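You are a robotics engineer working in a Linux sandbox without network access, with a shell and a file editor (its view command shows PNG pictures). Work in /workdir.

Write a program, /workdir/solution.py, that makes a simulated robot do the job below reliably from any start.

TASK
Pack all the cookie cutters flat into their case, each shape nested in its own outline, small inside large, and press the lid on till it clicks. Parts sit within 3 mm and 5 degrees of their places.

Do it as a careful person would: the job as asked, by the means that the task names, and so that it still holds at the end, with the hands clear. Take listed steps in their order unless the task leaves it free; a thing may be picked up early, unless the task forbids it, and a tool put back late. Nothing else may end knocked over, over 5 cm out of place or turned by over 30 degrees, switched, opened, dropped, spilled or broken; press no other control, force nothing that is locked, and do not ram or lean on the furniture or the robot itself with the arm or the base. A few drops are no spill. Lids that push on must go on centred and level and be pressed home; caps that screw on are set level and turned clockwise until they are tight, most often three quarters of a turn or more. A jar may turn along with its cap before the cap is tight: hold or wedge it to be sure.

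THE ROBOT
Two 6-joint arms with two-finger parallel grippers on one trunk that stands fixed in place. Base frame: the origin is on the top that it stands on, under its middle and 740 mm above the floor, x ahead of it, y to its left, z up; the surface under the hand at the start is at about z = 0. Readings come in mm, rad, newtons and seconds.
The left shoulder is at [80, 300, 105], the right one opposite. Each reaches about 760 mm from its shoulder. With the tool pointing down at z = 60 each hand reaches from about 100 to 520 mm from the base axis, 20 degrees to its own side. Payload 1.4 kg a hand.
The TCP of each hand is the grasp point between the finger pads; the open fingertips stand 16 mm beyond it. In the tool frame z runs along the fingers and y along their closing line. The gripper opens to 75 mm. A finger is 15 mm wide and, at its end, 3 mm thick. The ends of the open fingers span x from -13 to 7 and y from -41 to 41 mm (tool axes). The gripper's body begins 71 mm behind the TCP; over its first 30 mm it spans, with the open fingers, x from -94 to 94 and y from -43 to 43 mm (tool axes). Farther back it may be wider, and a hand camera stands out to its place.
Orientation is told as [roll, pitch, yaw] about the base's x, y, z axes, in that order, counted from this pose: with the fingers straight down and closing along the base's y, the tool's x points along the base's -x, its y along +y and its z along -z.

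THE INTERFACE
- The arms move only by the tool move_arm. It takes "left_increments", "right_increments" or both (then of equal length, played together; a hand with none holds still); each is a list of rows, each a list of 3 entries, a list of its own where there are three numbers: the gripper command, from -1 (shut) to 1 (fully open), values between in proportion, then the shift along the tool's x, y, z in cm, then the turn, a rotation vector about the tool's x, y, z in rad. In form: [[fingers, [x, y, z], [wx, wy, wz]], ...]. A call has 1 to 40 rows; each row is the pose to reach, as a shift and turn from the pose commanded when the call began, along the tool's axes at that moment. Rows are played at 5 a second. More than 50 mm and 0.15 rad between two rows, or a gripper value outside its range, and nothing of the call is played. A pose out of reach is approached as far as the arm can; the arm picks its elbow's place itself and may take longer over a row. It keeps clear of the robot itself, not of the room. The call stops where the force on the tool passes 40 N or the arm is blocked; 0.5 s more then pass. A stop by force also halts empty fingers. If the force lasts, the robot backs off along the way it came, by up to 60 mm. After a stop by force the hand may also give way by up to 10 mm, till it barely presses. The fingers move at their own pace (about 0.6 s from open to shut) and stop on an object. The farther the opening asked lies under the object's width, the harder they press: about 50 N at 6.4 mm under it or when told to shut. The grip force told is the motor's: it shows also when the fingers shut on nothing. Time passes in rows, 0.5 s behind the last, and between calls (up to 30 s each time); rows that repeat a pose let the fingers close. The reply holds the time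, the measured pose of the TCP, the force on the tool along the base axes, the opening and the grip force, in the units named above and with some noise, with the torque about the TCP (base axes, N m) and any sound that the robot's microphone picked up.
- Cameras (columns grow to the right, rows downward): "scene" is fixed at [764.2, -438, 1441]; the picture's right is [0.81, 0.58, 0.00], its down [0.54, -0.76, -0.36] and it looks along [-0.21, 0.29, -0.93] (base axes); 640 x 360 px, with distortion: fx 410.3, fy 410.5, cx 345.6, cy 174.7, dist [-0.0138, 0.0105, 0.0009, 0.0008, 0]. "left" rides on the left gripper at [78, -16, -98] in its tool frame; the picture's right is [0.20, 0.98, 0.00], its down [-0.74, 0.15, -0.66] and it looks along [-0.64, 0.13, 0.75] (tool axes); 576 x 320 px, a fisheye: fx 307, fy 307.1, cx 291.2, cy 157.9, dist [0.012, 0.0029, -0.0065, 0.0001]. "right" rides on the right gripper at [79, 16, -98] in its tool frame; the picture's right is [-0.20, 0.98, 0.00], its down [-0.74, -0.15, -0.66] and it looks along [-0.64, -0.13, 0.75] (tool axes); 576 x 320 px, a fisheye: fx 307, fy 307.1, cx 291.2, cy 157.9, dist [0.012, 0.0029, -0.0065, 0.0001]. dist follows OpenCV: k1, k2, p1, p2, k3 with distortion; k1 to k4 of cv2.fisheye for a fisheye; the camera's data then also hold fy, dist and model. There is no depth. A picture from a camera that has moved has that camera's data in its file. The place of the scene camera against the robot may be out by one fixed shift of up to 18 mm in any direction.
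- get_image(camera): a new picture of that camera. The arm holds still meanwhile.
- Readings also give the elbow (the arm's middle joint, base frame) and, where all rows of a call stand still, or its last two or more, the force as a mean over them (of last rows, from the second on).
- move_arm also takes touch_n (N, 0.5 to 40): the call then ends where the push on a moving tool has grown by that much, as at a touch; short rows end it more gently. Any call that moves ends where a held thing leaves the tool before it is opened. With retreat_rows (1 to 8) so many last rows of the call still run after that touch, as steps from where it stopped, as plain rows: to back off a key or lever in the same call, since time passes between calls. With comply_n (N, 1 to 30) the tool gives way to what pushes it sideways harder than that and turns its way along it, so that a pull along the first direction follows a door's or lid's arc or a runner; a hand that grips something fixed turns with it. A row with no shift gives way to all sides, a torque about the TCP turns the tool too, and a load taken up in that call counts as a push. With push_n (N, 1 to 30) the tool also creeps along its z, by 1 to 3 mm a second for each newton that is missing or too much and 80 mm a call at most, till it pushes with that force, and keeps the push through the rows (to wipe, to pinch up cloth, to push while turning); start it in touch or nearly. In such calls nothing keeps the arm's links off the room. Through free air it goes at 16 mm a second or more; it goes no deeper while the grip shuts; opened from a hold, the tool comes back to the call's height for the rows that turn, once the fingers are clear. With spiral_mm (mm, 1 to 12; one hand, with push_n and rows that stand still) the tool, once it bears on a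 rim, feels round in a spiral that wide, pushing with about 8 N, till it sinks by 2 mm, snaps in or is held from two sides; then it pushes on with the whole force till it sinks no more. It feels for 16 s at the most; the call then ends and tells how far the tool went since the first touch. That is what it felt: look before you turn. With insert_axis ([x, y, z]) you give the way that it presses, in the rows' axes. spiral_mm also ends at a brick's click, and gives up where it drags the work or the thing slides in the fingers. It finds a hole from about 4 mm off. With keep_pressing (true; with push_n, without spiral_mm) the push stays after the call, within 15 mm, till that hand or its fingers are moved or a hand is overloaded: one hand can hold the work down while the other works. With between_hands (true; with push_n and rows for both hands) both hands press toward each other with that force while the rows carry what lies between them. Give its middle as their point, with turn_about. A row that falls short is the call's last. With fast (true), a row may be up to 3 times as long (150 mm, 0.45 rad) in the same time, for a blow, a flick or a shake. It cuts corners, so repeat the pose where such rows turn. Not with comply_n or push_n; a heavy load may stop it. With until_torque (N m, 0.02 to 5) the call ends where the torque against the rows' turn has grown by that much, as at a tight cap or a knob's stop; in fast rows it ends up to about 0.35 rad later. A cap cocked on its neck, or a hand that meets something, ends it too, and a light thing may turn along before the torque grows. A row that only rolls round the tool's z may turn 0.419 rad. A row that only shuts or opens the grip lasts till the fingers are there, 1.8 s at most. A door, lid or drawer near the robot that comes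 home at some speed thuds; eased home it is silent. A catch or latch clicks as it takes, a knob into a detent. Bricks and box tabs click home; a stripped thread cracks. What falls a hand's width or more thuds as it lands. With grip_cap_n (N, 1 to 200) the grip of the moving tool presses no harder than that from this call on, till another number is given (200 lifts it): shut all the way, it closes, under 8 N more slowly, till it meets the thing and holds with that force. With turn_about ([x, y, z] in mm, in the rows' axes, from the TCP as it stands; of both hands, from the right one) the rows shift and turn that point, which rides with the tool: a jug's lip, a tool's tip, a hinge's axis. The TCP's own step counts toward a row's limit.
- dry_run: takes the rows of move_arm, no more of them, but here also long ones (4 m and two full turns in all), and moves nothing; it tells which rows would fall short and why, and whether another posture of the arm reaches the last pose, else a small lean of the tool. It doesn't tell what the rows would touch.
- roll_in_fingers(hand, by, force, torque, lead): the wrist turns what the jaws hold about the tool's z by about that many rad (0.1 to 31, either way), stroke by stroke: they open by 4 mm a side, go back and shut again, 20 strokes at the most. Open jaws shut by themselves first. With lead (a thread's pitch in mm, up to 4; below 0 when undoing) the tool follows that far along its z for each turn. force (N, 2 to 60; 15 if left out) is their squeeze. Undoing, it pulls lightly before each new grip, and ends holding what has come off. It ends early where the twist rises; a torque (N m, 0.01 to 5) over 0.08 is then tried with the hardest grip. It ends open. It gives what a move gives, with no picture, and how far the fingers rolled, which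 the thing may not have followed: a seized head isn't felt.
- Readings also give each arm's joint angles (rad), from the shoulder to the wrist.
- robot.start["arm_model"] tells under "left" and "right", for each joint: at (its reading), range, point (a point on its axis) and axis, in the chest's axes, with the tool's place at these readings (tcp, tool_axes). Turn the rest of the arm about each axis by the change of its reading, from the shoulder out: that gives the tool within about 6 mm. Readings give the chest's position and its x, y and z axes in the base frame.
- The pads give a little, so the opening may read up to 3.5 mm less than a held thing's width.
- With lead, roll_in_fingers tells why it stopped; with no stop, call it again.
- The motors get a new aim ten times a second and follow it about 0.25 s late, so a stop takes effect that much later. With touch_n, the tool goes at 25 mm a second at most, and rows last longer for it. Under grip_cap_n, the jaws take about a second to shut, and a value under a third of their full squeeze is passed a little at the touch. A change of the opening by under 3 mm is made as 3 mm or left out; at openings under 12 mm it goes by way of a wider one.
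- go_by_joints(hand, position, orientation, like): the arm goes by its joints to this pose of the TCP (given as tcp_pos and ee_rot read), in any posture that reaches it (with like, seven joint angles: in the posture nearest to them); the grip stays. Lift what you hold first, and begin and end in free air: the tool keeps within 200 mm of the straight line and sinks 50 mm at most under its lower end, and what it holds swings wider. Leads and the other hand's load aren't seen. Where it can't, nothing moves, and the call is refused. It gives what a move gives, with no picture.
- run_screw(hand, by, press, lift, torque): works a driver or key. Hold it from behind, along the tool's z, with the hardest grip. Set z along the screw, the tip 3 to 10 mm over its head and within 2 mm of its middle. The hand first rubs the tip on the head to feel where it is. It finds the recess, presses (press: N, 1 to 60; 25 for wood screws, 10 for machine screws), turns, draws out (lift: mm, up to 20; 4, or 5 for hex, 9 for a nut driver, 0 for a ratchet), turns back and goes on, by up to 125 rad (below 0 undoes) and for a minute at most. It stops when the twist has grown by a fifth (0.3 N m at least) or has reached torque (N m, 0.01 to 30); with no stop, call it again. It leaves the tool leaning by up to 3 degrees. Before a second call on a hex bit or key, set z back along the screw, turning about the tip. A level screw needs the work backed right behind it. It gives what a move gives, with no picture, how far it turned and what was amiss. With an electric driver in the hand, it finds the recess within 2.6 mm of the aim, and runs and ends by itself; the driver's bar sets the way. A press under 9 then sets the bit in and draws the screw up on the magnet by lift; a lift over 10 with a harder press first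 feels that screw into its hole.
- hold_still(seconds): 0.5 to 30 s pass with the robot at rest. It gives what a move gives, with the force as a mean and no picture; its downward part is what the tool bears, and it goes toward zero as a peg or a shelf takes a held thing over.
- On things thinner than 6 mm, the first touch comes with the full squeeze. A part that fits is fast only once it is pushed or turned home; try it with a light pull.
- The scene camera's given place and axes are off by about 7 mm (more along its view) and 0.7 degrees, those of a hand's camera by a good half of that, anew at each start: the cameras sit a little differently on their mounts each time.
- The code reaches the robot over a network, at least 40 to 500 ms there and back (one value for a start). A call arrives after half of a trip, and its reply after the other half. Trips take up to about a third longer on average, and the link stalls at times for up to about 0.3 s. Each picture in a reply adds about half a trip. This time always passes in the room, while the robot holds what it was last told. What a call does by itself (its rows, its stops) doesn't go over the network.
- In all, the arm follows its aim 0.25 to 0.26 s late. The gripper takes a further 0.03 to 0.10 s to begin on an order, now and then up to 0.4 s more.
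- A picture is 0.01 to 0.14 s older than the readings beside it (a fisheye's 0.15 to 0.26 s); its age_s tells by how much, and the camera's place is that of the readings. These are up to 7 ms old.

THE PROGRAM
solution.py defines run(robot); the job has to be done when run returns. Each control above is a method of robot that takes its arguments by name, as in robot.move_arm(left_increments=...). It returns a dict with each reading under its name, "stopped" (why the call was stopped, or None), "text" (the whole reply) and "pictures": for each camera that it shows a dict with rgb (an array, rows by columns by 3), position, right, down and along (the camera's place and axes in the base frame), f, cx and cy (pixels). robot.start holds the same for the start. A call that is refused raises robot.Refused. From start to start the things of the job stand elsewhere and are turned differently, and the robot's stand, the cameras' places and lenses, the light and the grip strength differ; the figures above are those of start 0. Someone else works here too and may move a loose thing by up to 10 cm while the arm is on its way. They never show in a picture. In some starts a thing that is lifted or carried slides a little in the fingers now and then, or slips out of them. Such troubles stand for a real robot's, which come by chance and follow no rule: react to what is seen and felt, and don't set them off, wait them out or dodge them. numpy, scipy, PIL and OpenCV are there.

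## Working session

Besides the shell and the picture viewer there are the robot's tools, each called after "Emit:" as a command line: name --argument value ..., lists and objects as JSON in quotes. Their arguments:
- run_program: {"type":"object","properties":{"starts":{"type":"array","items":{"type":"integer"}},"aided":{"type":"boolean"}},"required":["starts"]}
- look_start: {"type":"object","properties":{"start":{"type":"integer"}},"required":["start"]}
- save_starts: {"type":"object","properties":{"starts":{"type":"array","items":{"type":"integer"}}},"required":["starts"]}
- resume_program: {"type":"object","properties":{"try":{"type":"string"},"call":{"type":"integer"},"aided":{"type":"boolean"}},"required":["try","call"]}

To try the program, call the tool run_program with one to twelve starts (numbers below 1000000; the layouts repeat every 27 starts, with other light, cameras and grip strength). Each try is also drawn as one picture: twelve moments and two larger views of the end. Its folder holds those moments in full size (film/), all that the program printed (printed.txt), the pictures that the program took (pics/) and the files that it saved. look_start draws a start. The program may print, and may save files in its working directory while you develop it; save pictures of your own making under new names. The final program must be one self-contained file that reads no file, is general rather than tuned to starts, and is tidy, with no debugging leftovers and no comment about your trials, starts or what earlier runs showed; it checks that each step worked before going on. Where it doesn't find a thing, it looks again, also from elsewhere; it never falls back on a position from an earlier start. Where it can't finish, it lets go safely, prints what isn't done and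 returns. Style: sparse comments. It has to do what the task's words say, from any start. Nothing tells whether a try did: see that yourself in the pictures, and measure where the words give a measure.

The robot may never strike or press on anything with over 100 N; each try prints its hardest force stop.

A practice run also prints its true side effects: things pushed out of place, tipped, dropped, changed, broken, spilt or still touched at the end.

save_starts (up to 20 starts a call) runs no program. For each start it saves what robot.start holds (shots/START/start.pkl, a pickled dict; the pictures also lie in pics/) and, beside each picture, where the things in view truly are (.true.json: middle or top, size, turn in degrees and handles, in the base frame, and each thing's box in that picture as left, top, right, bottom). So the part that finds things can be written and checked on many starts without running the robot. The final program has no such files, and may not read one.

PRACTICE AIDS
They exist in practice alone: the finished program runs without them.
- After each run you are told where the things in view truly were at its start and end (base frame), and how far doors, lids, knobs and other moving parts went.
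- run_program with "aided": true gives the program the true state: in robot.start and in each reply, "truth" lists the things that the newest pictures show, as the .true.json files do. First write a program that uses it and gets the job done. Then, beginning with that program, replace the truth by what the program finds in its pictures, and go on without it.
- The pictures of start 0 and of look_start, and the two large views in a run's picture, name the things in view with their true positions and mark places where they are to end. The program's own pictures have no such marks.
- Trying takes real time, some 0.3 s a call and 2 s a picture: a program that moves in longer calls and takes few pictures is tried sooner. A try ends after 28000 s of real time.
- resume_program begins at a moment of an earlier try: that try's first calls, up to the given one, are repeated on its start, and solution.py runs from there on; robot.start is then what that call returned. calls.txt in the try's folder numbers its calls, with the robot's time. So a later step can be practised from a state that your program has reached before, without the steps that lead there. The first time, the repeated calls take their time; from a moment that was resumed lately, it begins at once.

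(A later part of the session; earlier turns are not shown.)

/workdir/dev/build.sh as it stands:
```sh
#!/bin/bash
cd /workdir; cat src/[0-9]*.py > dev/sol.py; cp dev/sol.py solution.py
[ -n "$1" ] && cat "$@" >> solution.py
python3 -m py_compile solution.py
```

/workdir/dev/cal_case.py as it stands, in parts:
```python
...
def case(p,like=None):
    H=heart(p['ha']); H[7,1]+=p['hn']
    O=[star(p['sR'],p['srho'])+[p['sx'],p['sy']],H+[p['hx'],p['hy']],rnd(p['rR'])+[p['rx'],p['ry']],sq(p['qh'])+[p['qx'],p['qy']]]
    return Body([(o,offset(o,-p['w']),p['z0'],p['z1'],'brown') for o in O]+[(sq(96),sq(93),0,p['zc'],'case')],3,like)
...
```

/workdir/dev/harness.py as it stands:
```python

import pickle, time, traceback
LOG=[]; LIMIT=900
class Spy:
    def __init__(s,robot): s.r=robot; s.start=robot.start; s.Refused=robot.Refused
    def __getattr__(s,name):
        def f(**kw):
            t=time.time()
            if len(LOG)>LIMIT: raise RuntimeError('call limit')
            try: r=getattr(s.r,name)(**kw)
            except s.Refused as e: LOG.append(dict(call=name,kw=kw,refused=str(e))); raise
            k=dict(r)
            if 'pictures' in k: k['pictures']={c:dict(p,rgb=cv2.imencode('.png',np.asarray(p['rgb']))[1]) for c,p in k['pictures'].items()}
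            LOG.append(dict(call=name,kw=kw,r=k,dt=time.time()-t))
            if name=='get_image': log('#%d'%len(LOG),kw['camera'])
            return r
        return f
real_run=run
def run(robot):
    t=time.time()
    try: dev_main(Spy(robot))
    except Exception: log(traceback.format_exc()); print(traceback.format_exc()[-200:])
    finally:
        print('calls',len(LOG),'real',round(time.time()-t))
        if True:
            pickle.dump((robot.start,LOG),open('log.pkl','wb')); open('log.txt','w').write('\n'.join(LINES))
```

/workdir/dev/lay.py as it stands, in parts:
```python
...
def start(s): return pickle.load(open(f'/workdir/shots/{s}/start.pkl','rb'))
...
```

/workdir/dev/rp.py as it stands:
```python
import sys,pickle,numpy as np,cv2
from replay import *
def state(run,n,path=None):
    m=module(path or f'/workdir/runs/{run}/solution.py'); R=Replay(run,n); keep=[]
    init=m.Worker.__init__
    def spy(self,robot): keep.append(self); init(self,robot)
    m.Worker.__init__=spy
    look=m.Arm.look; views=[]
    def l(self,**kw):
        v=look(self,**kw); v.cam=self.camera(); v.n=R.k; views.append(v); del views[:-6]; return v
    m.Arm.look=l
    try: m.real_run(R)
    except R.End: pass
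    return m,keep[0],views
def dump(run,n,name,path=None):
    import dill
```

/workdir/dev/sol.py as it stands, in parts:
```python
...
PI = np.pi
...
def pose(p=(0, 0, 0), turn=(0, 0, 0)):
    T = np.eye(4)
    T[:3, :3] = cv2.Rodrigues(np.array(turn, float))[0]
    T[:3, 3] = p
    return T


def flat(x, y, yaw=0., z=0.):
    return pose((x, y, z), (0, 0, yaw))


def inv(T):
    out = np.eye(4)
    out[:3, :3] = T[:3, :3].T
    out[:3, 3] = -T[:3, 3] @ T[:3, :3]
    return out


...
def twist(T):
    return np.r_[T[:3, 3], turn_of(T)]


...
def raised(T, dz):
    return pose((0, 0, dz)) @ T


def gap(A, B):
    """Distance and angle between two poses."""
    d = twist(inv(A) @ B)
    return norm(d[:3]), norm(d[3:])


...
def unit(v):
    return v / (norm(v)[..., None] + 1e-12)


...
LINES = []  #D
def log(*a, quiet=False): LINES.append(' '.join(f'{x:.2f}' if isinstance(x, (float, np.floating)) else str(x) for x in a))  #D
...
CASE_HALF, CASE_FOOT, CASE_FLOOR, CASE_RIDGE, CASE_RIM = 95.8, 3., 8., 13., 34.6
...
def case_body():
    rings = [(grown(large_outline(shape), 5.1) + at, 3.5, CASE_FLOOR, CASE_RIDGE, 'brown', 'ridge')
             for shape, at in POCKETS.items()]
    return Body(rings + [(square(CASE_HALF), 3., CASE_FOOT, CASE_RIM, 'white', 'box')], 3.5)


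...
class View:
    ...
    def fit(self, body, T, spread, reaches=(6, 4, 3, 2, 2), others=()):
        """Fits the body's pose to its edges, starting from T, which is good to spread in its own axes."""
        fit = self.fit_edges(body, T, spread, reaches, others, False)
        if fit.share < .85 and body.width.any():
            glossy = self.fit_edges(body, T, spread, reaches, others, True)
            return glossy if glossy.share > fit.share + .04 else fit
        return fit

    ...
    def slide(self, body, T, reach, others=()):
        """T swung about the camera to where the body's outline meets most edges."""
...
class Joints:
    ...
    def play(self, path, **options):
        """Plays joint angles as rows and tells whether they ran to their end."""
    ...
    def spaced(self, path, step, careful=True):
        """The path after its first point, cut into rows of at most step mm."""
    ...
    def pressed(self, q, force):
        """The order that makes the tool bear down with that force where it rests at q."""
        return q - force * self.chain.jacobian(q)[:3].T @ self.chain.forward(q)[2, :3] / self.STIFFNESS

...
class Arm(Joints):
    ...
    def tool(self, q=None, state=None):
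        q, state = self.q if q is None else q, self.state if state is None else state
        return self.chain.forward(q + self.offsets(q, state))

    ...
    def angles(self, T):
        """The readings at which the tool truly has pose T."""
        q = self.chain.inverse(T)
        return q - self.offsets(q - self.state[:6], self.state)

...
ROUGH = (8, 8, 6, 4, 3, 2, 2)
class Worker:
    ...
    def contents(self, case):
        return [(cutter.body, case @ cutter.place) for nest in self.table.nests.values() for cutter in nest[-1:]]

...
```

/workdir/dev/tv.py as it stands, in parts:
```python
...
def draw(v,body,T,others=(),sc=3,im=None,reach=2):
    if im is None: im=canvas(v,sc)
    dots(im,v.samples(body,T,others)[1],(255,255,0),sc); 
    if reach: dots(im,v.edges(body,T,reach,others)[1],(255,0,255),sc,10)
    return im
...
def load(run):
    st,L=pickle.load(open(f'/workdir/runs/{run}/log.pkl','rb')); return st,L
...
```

```bash
cd /workdir; python3 - <<'E'
import pickle,glob,numpy as np,re
for run in sorted(glob.glob('runs/024_*')+glob.glob('runs/038_*')+glob.glob('runs/02[0-3]_*')+glob.glob('runs/01[6-9]_*')):
    try: st,L=pickle.load(open(f'{run}/log.pkl','rb'))
    except: continue
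    k=[i for i,e in enumerate(L) if 'heard: snap' in e.get('r',{}).get('text','')]
    if not k: continue
    k=k[-1]; out=[]
    for i in (k-1,k,k+2):
        if i>=len(L): continue
        T={t['name']:t for t in L[i]['r'].get('truth',[])}
        if 'cookie cutter case' not in T: continue
        c,l=T['cookie cutter case'],T['cutter case lid']; out.append((np.r_[np.subtract(l['centre'],c['centre']),(l['yaw']-c['yaw']+45)%90-45,l['tilt']]).astype(int).tolist())
    side='left' if 'left_increments' in L[k]['kw'] else 'right'
    print(run[5:],out,np.round(L[k]['r'][side+'_ee_rot'][:2],2),np.round(L[k]['r'][side+'_wrist_torque'],2))
E
cat dev/m4.py; cat dev/x.py | head -30
```

```text
016_start24 [[-1, 0, 31, 0, 0], [0, 0, 30, 0, 0], [0, 0, 30, 0, 0]] [-0.    0.03] [ 0.13 -0.19 -0.01]
024_start54 [[0, 1, 31, 0, 0], [0, 0, 30, 0, 0], [0, 0, 30, 0, 0]] [0.05 0.03] [ 0.19 -0.39  0.14]
024_start55 [[0, 0, 31, 0, 0], [0, 0, 30, 0, 0], [0, 0, 30, 0, 0]] [-0.08  0.  ] [-0.18  0.19  0.02]
024_start61 [[0, 0, 31, 0, 0], [0, 0, 30, 0, 0], [0, 0, 30, 0, 0]] [-0.02 -0.3 ] [ 0.06 -0.09  0.06]
024_start66 [[0, 0, 31, 0, 0], [0, 0, 30, 0, 0], [0, 0, 30, 0, 0]] [ 0.02 -0.3 ] [-0.05 -0.02  0.01]
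024_start68 [[-1, 0, 31, 0, 0], [0, 0, 30, 0, 0], [0, 0, 30, 0, 0]] [-0.03 -0.  ] [-0.16  0.19  0.05]
024_start78 [[0, 0, 31, 0, 0], [0, 0, 30, 0, 0], [0, 0, 30, 0, 0]] [0.   0.04] [ 0.22 -0.01 -0.03]
024_start80 [[0, 0, 31, 0, 0], [0, 0, 30, 0, 0], [0, 0, 30, 0, 0]] [ 0.01 -0.02] [ 0.19 -0.13 -0.04]
038_start56 [[0, 0, 31, 0, 0], [0, 0, 30, 0, 0], [0, 0, 30, 0, 0]] [ 0.   -0.28] [0.1  0.   0.01]
038_start57 [[0, 0, 31, 0, 0], [0, 0, 30, 0, 0], [0, 0, 30, 0, 0]] [ 0.01 -0.29] [-0.22  0.09 -0.09]
038_start58 [[0, 0, 31, 0, 0], [0, 0, 30, 0, 0], [0, 0, 30, 0, 0]] [-0.01 -0.27] [ 0.09 -0.11  0.04]
038_start62 [[-1, 0, 31, 0, 0], [0, 0, 30, 0, 0], [0, 0, 30, 0, 0]] [-0.03 -0.26] [-0.04 -0.27 -0.03]
038_start64 [[1, 0, 31, 0, 0], [0, 0, 30, 0, 0], [0, 0, 30, 0, 0]] [-0.05 -0.08] [ 0.26 -0.53  0.  ]
038_start65 [[0, 0, 31, 0, 0], [0, 0, 30, 0, 0], [0, 0, 30, 0, 0]] [-0.04 -0.17] [-0.25  0.4   0.  ]
038_start71 [[1, 0, 31, 0, 0], [0, 0, 30, 0, 0], [0, 0, 30, 0, 0]] [-0.02 -0.09] [ 0.19 -0.33 -0.01]
038_start76 [[0, 0, 31, 0, 0], [0, 0, 30, 0, 0], [0, 0, 30, 0, 0]] [ 0.09 -0.04] [ 0.07 -0.13  0.03]
class Fake:
    def __init__(s,robot):
        s.r=robot; s.Refused=robot.Refused; s.start=dict(robot.start)
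        s.start['arm_model']={'right':{'point':[[60,-300,0],[0,0,0]],'range':[[-3,3],[-3,3],[-3,3],[-3,3],[-3,3],[-2,5],[-3,3]]}}
    def __getattr__(s,n): return getattr(s.r,n)
def dev_main(robot):
    arm=Arm(Fake(robot),'right'); arm.aim=np.array(AIM); arm.opening=24.9
    def show(tag):
        t=[x for x in arm.reply.get('truth',[]) if NAME in x['name']]
        print(tag,arm.width,arm.reply['right_grasp_force'],(arm.motor[1:4]*1000).round(),arm.reply['right_tcp_pos'],[(x['centre'],x['tilt'],x['foot_top_z']) for x in t])
    show('start')
    script(arm,show)
AIM=[-0.0802, 1.2758, 0.72077, 0.24407, -0.24987, -1.83265]; NAME='small round'
def script(arm,show):
    arm.play([np.r_[arm.aim[:3], arm.motor[3] + .045, arm.aim[4:]]])
    arm.grip(18); show(18)
    q=arm.motor.copy(); arm.play([q]); show('relaxed')
    for o in (15,12,9,6,0):
        arm.opening=o; arm.play([q-np.eye(6)[3]*(18-max(o,3))/480]*2,grip_cap_n=18.); show(o)
    arm.follow([arm.angles(raised(arm.tool(),20))],step=8,free=False); show('up')
```

```bash
cd /workdir/dev; cat > freeze.py <<'E'
"""freeze.py RUN N: program state after call N -> dev/frozen.py (for resume_program with dev/thaw.py)"""
from rp import *
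import base64,zlib,os
run,n=sys.argv[1],int(sys.argv[2]); m,job,views=state(run,n); sys.modules['m']=m
job.robot=None
for a in (job.arm,job.idle): a.robot=None; a.reply={k:v for k,v in a.reply.items() if k!='pictures'}
job.table.top=None
os.makedirs('frozen',exist_ok=True)
open(f'frozen/{run}_{n}.py','w').write('FROZEN=%r\n'%base64.b64encode(zlib.compress(pickle.dumps(job))))
print(m.LINES[-3:])
E
cat > thaw.py <<'E'
LIMIT=1600
def thaw(robot):
    import base64,zlib,io
    class U(pickle.Unpickler):
        def find_class(s,mod,name): return globals()[name] if mod=='m' else super().find_class(mod,name)
    job=U(io.BytesIO(zlib.decompress(base64.b64decode(FROZEN)))).load(); job.robot=job.arm.robot=job.idle.robot=robot
    return job
def truth(job,*names): return {t['name']:np.r_[t['centre'],t['yaw'],t['tilt']] for t in job.arm.reply.get('truth',[]) if any(n in t['name'] for n in names)}
E
sed -n 730,748p ../runs/038_start62/calls.txt | cut -c1-100; python3 freeze.py 038_start62 741
```

```text
730 906.7 s move_arm
731 908.0 s move_arm
732 909.2 s move_arm
733 910.5 s move_arm
734 911.8 s move_arm
735 913.1 s move_arm
736 914.4 s move_arm
737 915.6 s move_arm
738 917.3 s move_arm
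739 919.0 s move_arm
740 920.9 s move_arm
741 922.4 s move_arm
742 923.6 s move_arm
743 925.3 s move_arm
744 926.6 s move_arm
745 928.1 s move_arm
746 929.4 s move_arm
747 930.6 s move_arm
748 932.3 s move_arm
Trying again: the arm was stopped.
Trying again: the small square cutter is not on its seat.
['follow [ 1.   1.8 -0.2 -0.7 -1.2  0.1] [-1  1 -1  1 -1 -1]', 'seat [ 0.9  1.8 -8.5 -0.3  1.4  1.1]', 'press 5 [  1.    1.4 -11.5  -1.7   1.   -1.3] [0.9, 0.8, 0.8] ']
```

```bash
cd /workdir/dev; cat > x.py <<'E'
def dev_main(robot):
    job=thaw(robot); arm=job.arm
    seat=min((job.table.case@flat(0,0,k*PI/2,CASE_RIM) for k in range(4)),key=lambda T:gap(T,arm.tool()@job.grasp)[1])
    T0=truth(job,'cutter')
    def show(tag):
        T=truth(job,'cutter'); print(tag,arm.heard,arm.reply['right_force'],(T['cutter case lid']-T['cookie cutter case'])[:3],{n[:2]+n.split()[1][:2]:(T[n]-T0[n]).astype(int).tolist() for n in T if n in T0 and np.abs(T[n]-T0[n]).max()>0 and 'lid' not in n})
    def press(q, force, step):
        order = arm.pressed(q, force); arm.play(arm.spaced([arm.aim, order], step, False) + [order]); show(force)
    rest=arm.angles(raised(seat, -8) @ inv(job.grasp))
    for turn in (.03, -.03, 0): press(rest + [0, 0, 0, 0, 0, turn], 5, 6)
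    rest=arm.q
    for force in FORCES:
        if not arm.heard: press(rest,force,9)
    show('end')
FORCES=(14,20,26)
E
./build.sh dev/harness.py dev/frozen/038_start62_741.py dev/thaw.py dev/x.py
```

```text
(no output)
```

Emit:
resume_program --try "038_start62" --call 741 --aided true

```text
start 62: the program ran to its end; ended at 931 s after 6 calls; force stops 0; side effects: cc lid is still touched; picture: runs/040_start62/film.png
truly, at the start (base frame, mm): large star cutter middle [347.0, -1.0, 11.0], turned 52.0 degrees; medium star cutter middle [262.0, -32.0, 11.0], turned 135.0 degrees; small star cutter middle [286.0, 76.0, 11.0], turned -178.0 degrees; large heart cutter middle [297.0, -387.0, 11.0], turned 46.0 degrees; medium heart cutter middle [174.0, 128.0, 11.0], turned 104.0 degrees; small heart cutter middle [453.0, -341.0, 11.0], turned -124.0 degrees; large round cutter middle [628.0, -424.0, 11.0], turned 51.0 degrees; medium round cutter middle [182.0, -357.0, 11.0], turned 153.0 degrees; small round cutter middle [755.0, -249.0, 11.0], turned 61.0 degrees; tiny round cutter middle [175.0, -92.0, 11.0], turned 44.0 degrees; large square cutter middle [551.0, -383.0, 11.0], turned -62.0 degrees; medium square cutter middle [150.0, -161.0, 11.0], turned 102.0 degrees; small square cutter middle [228.0, 38.0, 11.0], turned -168.0 degrees; cutter case lid middle [681.0, -60.0, 21.0], turned -38.0 degrees; cookie cutter case middle [368.0, -198.0, 18.0], turned -45.0 degrees
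truly, at the end (base frame, mm): large star cutter middle [370.0, -133.0, 19.0], turned -46.0 degrees; small star cutter middle [368.0, -134.0, 19.0], turned 99.0 degrees; small round cutter middle [305.0, -197.0, 19.0], turned 8.0 degrees; cutter case lid middle [368.0, -198.0, 48.0], turned -135.0 degrees
5  [1.9, -0.3, 1.9] [-1.  0. 31.] {}
5  [0.2, -0.1, 3.2] [-1.  0. 31.] {'smro': [0, 1, 0, 0, 0]}
5  [1.3, 0.4, 1.8] [-1.  0. 31.] {'smro': [0, 1, 0, 0, 0]}
14  [-1.4, -0.7, 12.4] [-1.  0. 31.] {'smro': [0, 1, 0, 0, 0]}
20  [-0.2, -1.0, 17.7] [-1.  0. 31.] {'smro': [0, 1, 0, 0, 0]}
26 heard: snap [0.3, 0.1, 23.0] [ 0.  0. 30.] {'smro': [0, 1, 0, 0, 0]}
end heard: snap [0.3, 0.1, 23.0] [ 0.  0. 30.] {'smro': [0, 1, 0, 0, 0]}
calls 6 real 32
```

```bash
cd /workdir; n=$(grep -n 'take large round' runs/038_start75/log.txt | cut -d: -f1); sed -n "$((n-12)),$((n+14))p" runs/038_start75/log.txt | cut -c1-140 | grep -v '^tip'; grep -n 'pick large square' -A16 runs/038_start75/log.txt | head -17 | grep -v '^[0-9]*-tip' | cut -c1-140
```

```text
follow [  2.  -13.8  18.7 -27.4  -2.   -0.6] [-1  1 -1 -1 -1  1]
#617 right
again 0.79 76 [  1.6  -1.5   0.8  -0.4   8.2 -18.4]
follow [  0.6  -3.8  13.1 -20.9   1.1   0.4] [ 0  1 -1 -1  1  1]
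#619 right
again 0.79 89 [ 0.6 -0.2  0.1  0.4  5.6 15. ]
at grasp [  1.8  -0.1   0.2  -3.  -12.4 -15.4]
at grasp [  1.8  -0.1   0.2  -3.  -12.4 -15.4]
take large round cutter 60.40 59.20 [ 4.3 -0.9 -1.5]
follow [ 0.   2.7 18.5  5.9 -0.5  0.1] [ 0 -1  0  1  0  0]
#622 right
steady 0.15 0.87
held 0.87 45 [  -5.1    1.6   -0.1  151.   456.5 -148. ]
TROUBLE there is no free spot for the large round cutter
#624 right
held 0.87 45 [-0.  -0.  -0.   0.   0.2  1.6]
follow [ 0.  -1.3  1.3  3.3 -0.1  0. ] [ 0 -1  0  1  0  0]
#626 scene
survey  [-12.2  -3.7]
follow [-0.6 -5.4 18.  -4.4 -2.3 -0.2] [ 1 -1  1  1 -1 -1]
#630 right
case 0.80 205 [-1.5  1.3 -0.6  5.2 13.  -3.6]
TROUBLE there is no free spot for the large round cutter
944:pick large square cutter [ 617.7 -394.3   -0. ] cost 5.63 q [-150.1 1083.7  581.1 1032.3  125.9  254. ] tilt 0.42 67.00
945-follow [  4.3  -3.9   9.  -24.8  -2.4  -0.9] [-1  1 -1 -1  1  1]
946-#546 right
949-again 0.95 167 [ 0.7 -1.3  0.8 -4.8  9.7 -2.7]
950-follow [  1.8   5.4   0.3 -19.7   0.3  -3.4] [-1  1 -1 -1  1  0]
951-#548 right
954-again 0.90 147 [-0.1 -0.2 -0.9 -0.7 12.9 -1.5]
955-at grasp [  2.   -3.9  -1.  -13.5  -5.4   6.2]
956-nudge [ 0.   0.  -7.4 22.3  4.8  0. ] [ 0.5  3.6  7.5 15.2  1.1 -0.6] [ 0.   0.  28.4 13.4  9.4  0. ]
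957-nudge [  0.    0.  -21.9  11.9   4.5   4.2] [ 0.9 -3.3 -1.9  2.6  6.1  7.3] [ 0.   0.  33.4 18.4 14.4 19.3]
958-nudge [  0.    0.  -13.5   5.3   0.    0. ] [  0.8   1.4 -12.   10.7  -0.3  -0.4] [ 0.   0.  38.4 23.4  0.   0. ]
959-nudge [ 0.   0.  -4.5 -3.1  0.   0. ] [  0.   -2.   15.7 -11.   -0.1   0.1] [ 0.   0.  39.2 18.2  0.   0. ]
960-at grasp [-0.7  2.1 -4.7 10.   5.1 -2.3]
```

```bash
cd /workdir; cat src/20_parts.py | sed -n 1,137p
```

```text
# ---------------------------------------------------------------- the parts

WALL, HEIGHT, NEST_STEP = 2., 22., 3.5
CASE_HALF, CASE_FOOT, CASE_FLOOR, CASE_RIDGE, CASE_RIM = 95.8, 3., 8., 13., 34.6
LID_HALF, LID_TOP, KNOB_RADIUS, KNOB_FOOT, KNOB_TOP = 100., 13.5, 16.2, 34., 42.
COLOURS = ('red', 'yellow', 'blue', 'white')
SIZES = ('large', 'medium', 'small', 'tiny')
POCKETS = {'star': (-45., 45.), 'heart': (45., 45.), 'round': (-45., -45.), 'square': (45., -45.)}
SYMMETRY = {'star': 5, 'heart': 1, 'round': 24, 'square': 4}


def large_outline(shape):
    if shape == 'star':
        return circle(32., 10)[:, ::-1] * [-1, 1] * np.tile([1, .6], 5)[:, None]
    if shape == 'heart':
        a = np.linspace(-PI / 4, 3 * PI / 4, 8)
        lobe = 17.4 * np.c_[np.cos(a), np.sin(a)] + [12.3, 9.75]
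        return np.vstack([[0, -27.15], lobe, lobe[-2::-1] * [-1, 1]])
    return circle(30.2) if shape == 'round' else square(25.5)


def outline_of(shape, level):
    return grown(large_outline(shape), -NEST_STEP * level)


def likeness(rgb, colour):
    """How surely pixels are of a colour, from 0 to 1."""
    r, g, b = np.moveaxis(rgb, -1, 0)
    if colour == 'red':
        return ramp((r - g - .7 * np.abs(g - b)) / (r + 15), .2, .36)
    if colour == 'yellow':
        return ramp((np.minimum(g, .95 * r) - b - 2 * np.maximum(g - r, 0)) / (r + 15), .17, .3)
    if colour == 'blue':
        return ramp((b - (r + g) / 2) / (b + 15), .16, .3)
    return ramp((r + b - 1.9 * g) / (g + 15), -.12, 0) * ramp(g, 70, 130)


HUE = {'red': (1, -.6, -.6), 'yellow': (.5, .5, -1.2), 'blue': (-1.2, 0, 1),
       'white': (.5, 0, .5), 'brown': (-.33, -.33, -.33), 'wood': (0, .7, .3)}


class Body:
    """Upright walls, with sample points on the edges that a picture can show.

    A ring is (outline, wall, foot, top, colour, kind). The top of a 'thin'
    ring shows as one bright band; 'ridge' and 'box' rings show as outlines
    against what lies behind them, a box only on its outside.
    """

    def __init__(self, rings, spacing=2.5):
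        rows, walls = [], []

        def along(P):
            e = np.roll(P, -1, 0) - P
            length = norm(e)
            count = np.maximum(1, np.round((length - 1.5) / spacing).astype(int))
            i = np.repeat(np.arange(len(P)), count)
            f = np.concatenate([(np.arange(k) + .5) / k - .5 for k in count])
            t = unit(e)[i]
            p = P[i] + e[i] / 2 + t * (f * np.maximum(length[i] - 1.5, 0))[:, None]
            return p, t, t[:, ::-1] * [1, -1]

        def add(p, z, tangent, face, other, width=0.):
            zero = np.zeros((len(p), 1))
            vectors = [np.c_[v, zero] if v.ndim == 2 else zero + v for v in (tangent, face, other)]
            rows.append(np.c_[p, zero + z, np.hstack(vectors), zero + width, zero + HUE[colour]])

        for outline, wall, foot, top, colour, kind in rings:
            if kind == 'thin':
                p, t, n = along(grown(outline, -wall / 2))
                add(p, top, t, n, UP, wall)
                self.colour = colour
            for P, side in ((outline, 1), (grown(outline, -wall), -1)):
                walls.append(np.c_[P, np.roll(P, -1, 0) - P, np.tile([foot, top], (len(P), 1))])
                if kind == 'box' and side < 0:
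                    continue
                p, t, n = along(P)
                add(p, foot, t, side * n, -UP)
                if kind != 'thin':
                    add(p, top, t, side * n, UP)
                if side > 0:
                    n = unit(np.roll(P, -1, 0) - P)[:, ::-1] * [1, -1]
                    for z in np.arange(foot + 3, top - 3, 3.2):
                        add(P, z, UP, n, np.roll(n, 1, 0))
        rows = np.vstack(rows)
        self.points, self.tangent, self.face, self.other = np.split(rows[:, :12], 4, axis=1)
        self.width, self.hue = rows[:, 12], rows[:, 13:]
        self.start, self.run, self.span = np.split(np.vstack(walls), 3, axis=1)

    def hides(self, eye, X, beyond):
        """Whether a wall cuts the sight lines from eye to X, up to that share of their length."""
        D, w, e = X - eye, self.start - eye[:2], self.run
        det = np.outer(D[:, 0], e[:, 1]) - np.outer(D[:, 1], e[:, 0]) + 1e-9
        t = (w[:, 0] * e[:, 1] - w[:, 1] * e[:, 0]) / det
        u = (np.outer(D[:, 1], w[:, 0]) - np.outer(D[:, 0], w[:, 1])) / det
        z = eye[2] + t * D[:, 2:]
        return ((u >= 0) & (u <= 1) & (t > 0) & (t < beyond)
                & (z > self.span[:, 0]) & (z < self.span[:, 1])).any(1)

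    def visible(self, eye):
        """The samples that show from eye, and the way out of the body across each."""
        V = eye - self.points
        i = np.flatnonzero(((dot(V, self.face) > 0) != (dot(V, self.other) > 0)) | (self.width > 0))
        band, X = self.width[i] > 0, self.points[i]
        out = unit(np.cross(self.tangent[i], V[i]))
        out *= np.sign(dot(out, self.face[i] + self.other[i] * ~band[:, None]))[:, None]
        ok = np.empty(len(i), bool)
        ok[band] = ~self.hides(eye, X[band], .995)
        ok[~band] = ~self.hides(eye, (X + .7 * out)[~band], 2) & ~self.hides(eye, X[~band], .97)
        return i[ok], out[ok]


@functools.lru_cache(None)
def case_body():
    rings = [(grown(large_outline(shape), 5.1) + at, 3.5, CASE_FLOOR, CASE_RIDGE, 'brown', 'ridge')
             for shape, at in POCKETS.items()]
    return Body(rings + [(square(CASE_HALF), 3., CASE_FOOT, CASE_RIM, 'white', 'box')], 3.5)


class LidBody(Body):
    def hides(self, eye, X, beyond):
        t = (LID_TOP - eye[2]) / (X[:, 2] - eye[2])
        hit = eye + t[:, None] * (X - eye)
        return super().hides(eye, X, beyond) | (t > 0) & (t < min(beyond, .99)) & (np.abs(hit[:, :2]).max(1) < LID_HALF)


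@functools.lru_cache(None)
def lid_body():
    return LidBody([(square(LID_HALF), LID_HALF - 1, 0., LID_TOP, 'red', 'box'),
                    (circle(KNOB_RADIUS), KNOB_RADIUS - 1, KNOB_FOOT, KNOB_TOP, 'wood', 'box')], 3.5)


@functools.lru_cache(None)
def cutter_body(shape, level):
    return Body([(outline_of(shape, level), WALL, 0., HEIGHT, COLOURS[level], 'thin')], 2.)
```

```bash
cd /workdir/dev; ./build.sh; cat > ld.py <<'E'
import sol,pickle,numpy as np,cv2
class U(pickle.Unpickler):
    def find_class(s,mod,name): return getattr(sol,name) if mod=='m' else super().find_class(mod,name)
def ld(path): return U(open(path,'rb')).load()
E
cat > t84.py <<'E'
from ld import *; from sol import *; from tv import draw
job,views=ld('/tmp/s60.pkl'); v=views[-1]; body=case_body(); start=inv(v.cam)@job.table.case
im=draw(v,body,start,job.contents(start),2,reach=0)
for turn in (0,.14,-.14):
    T=v.slide(body,start@flat(0,0,turn),80,job.contents(start@flat(0,0,turn)))
    f=v.fit(body,T,(15,15,15,.08,.08,.1),ROUGH,job.contents(T)); print(turn,twist(inv(start)@T),f.share,f.count,twist(inv(start)@f.place))
    for k in range(3):
        f=v.fit(body,f.place,(15,15,15,.08,.08,.1),ROUGH,job.contents(f.place)); print('   ',f.share,f.count,twist(inv(start)@f.place)*[1,1,1,1e3,1e3,1e3])
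    if turn==0: im2=draw(v,body,f.place,job.contents(f.place),2)
cv2.imwrite('/tmp/a.png',np.vstack([im[:430],im2[:430]]))
E
python3 t84.py
```

```text
0 [ 2.75  6.69 -4.77  0.03 -0.01  0.01] 0.3704819277108434 123 [ 2.42  6.9  -4.42  0.04  0.02 -0.01]
    0.3383233532934132 113 [ 2.35  6.88 -4.51 37.59 15.98 -6.95]
    0.3383233532934132 113 [ 2.34  6.87 -4.53 37.6  15.63 -6.98]
    0.3383233532934132 113 [ 2.34  6.87 -4.53 37.56 15.65 -6.97]
0.14 [  1.61  32.44 -21.     0.16  -0.02   0.14] 0.24290220820189273 77 [  4.18  34.07 -12.31   0.21  -0.09   0.12]
    0.2724014336917563 76 [  4.58  34.27 -10.94 218.75 -82.26 109.26]
    0.26071428571428573 73 [  5.47  33.74 -10.72 226.43 -71.88 102.28]
    0.22344322344322345 61 [  6.32  33.48  -8.79 250.16 -60.29  89.83]
-0.14 [ 7.05  9.05 -6.06  0.05 -0.02 -0.12] 0.22875816993464052 70 [  6.23   7.22 -13.13  -0.06  -0.04  -0.07]
    0.2225705329153605 71 [   5.78    6.85  -19.26 -130.28  -90.55  -26.03]
    0.2560240963855422 85 [   4.44    8.35  -19.4  -179.93 -107.31    3.62]
    0.25949367088607594 82 [   4.2     8.49  -19.61 -182.17 -102.78    5.35]
```

View /tmp/a.png

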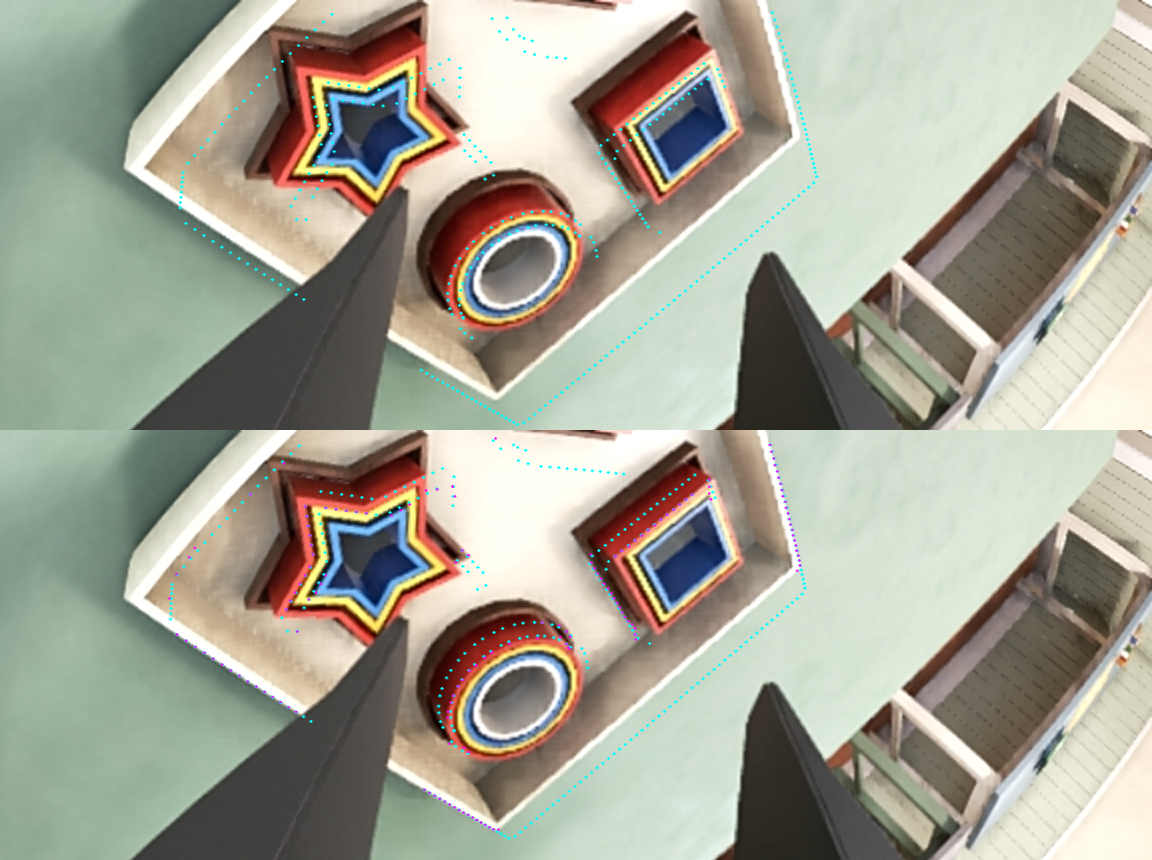

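```bash
cd /workdir/dev; cat > t84.py <<'E'
from ld import *; from sol import *; from tv import draw
job,views=ld('/tmp/s60.pkl'); v=views[-1]; body=case_body(); start=inv(v.cam)@job.table.case
for turn in (0,.07,-.07,.14,-.14):
  for dz in (0,15,-15,30,-30):
    S=pose(dz*unit(start[:3,3]))@start@flat(0,0,turn)
    T=v.slide(body,S,80,job.contents(S))
    f=v.fit(body,T,(15,15,15,.08,.08,.1),ROUGH,job.contents(T)); g=v.fit(body,T,(15,15,15,.08,.08,.1),(14,11)+ROUGH,job.contents(T))
    print(turn,dz,round(f.share,2),round(g.share,2),twist(inv(start)@g.place)*[1,1,1,1e3,1e3,1e3])
E
python3 t84.py
```

```text
0 0 0.37 0.43 [  3.55  16.43  -2.63 113.69  53.47 -39.86]
0 15 0.33 0.31 [  -2.29   24.1   -14.42  278.84   75.58 -114.17]
0 -15 0.72 0.72 [ 2.56 23.63 -3.77 30.56 31.05 -5.3 ]
0 30 0.25 0.28 [  0.18   6.42 -44.85 112.75  32.82 -46.05]
0 -30 0.27 0.61 [ 2.64 23.68 -3.65 31.98 31.68 -5.68]
0.07 0 0.25 0.21 [-13.4   25.83 -20.9  187.98   0.67   6.04]
0.07 15 0.27 0.24 [  5.49  30.77  -9.15 273.66 -19.04   6.7 ]
0.07 -15 0.44 0.65 [ 2.59 23.64 -3.7  31.61 31.61 -5.92]
0.07 30 0.18 0.17 [  16.52  -55.88   23.52 -240.4   -54.22  158.45]
0.07 -30 0.46 0.69 [ 2.45 23.6  -3.86 29.42 30.17 -5.26]
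-0.07 0 0.3 0.54 [ 2.62 23.66 -3.68 31.72 31.68 -5.84]
-0.07 15 0.28 0.32 [  -1.87   24.59  -13.64  281.75   77.61 -114.68]
-0.07 -15 0.64 0.65 [ 2.55 23.62 -3.78 30.6  31.07 -5.46]
-0.07 30 0.27 0.27 [  0.01   6.27 -45.21 107.79  38.17 -46.49]
-0.07 -30 0.3 0.3 [  9.12  25.85  13.07  -4.74 -86.    13.64]
0.14 0 0.24 0.23 [  3.87  33.98 -12.6  204.41 -95.   119.75]
0.14 15 0.18 0.12 [ -6.31  31.96 -41.78 154.6  165.4  115.97]
0.14 -15 0.33 0.31 [ -3.01  22.35  -1.31  74.48 -33.76  88.5 ]
0.14 30 0.21 0.21 [  13.73  -63.67   18.71 -269.7   -56.21  158.08]
0.14 -30 0.28 0.31 [ -1.83  32.7   12.17 145.27 -20.58  73.79]
-0.14 0 0.23 0.29 [   8.16   17.85   -4.48   77.94  105.78 -117.45]
-0.14 15 0.21 0.16 [  -1.88   11.95  -31.89  184.19   46.65 -166.95]
-0.14 -15 0.27 0.63 [ 2.63 23.7  -3.64 31.92 32.18 -6.01]
-0.14 30 0.09 0.18 [  -4.06  -74.01   13.39 -305.59  133.1  -174.42]
-0.14 -30 0.34 0.67 [ 2.64 23.72 -3.62 32.05 32.42 -6.28]
```

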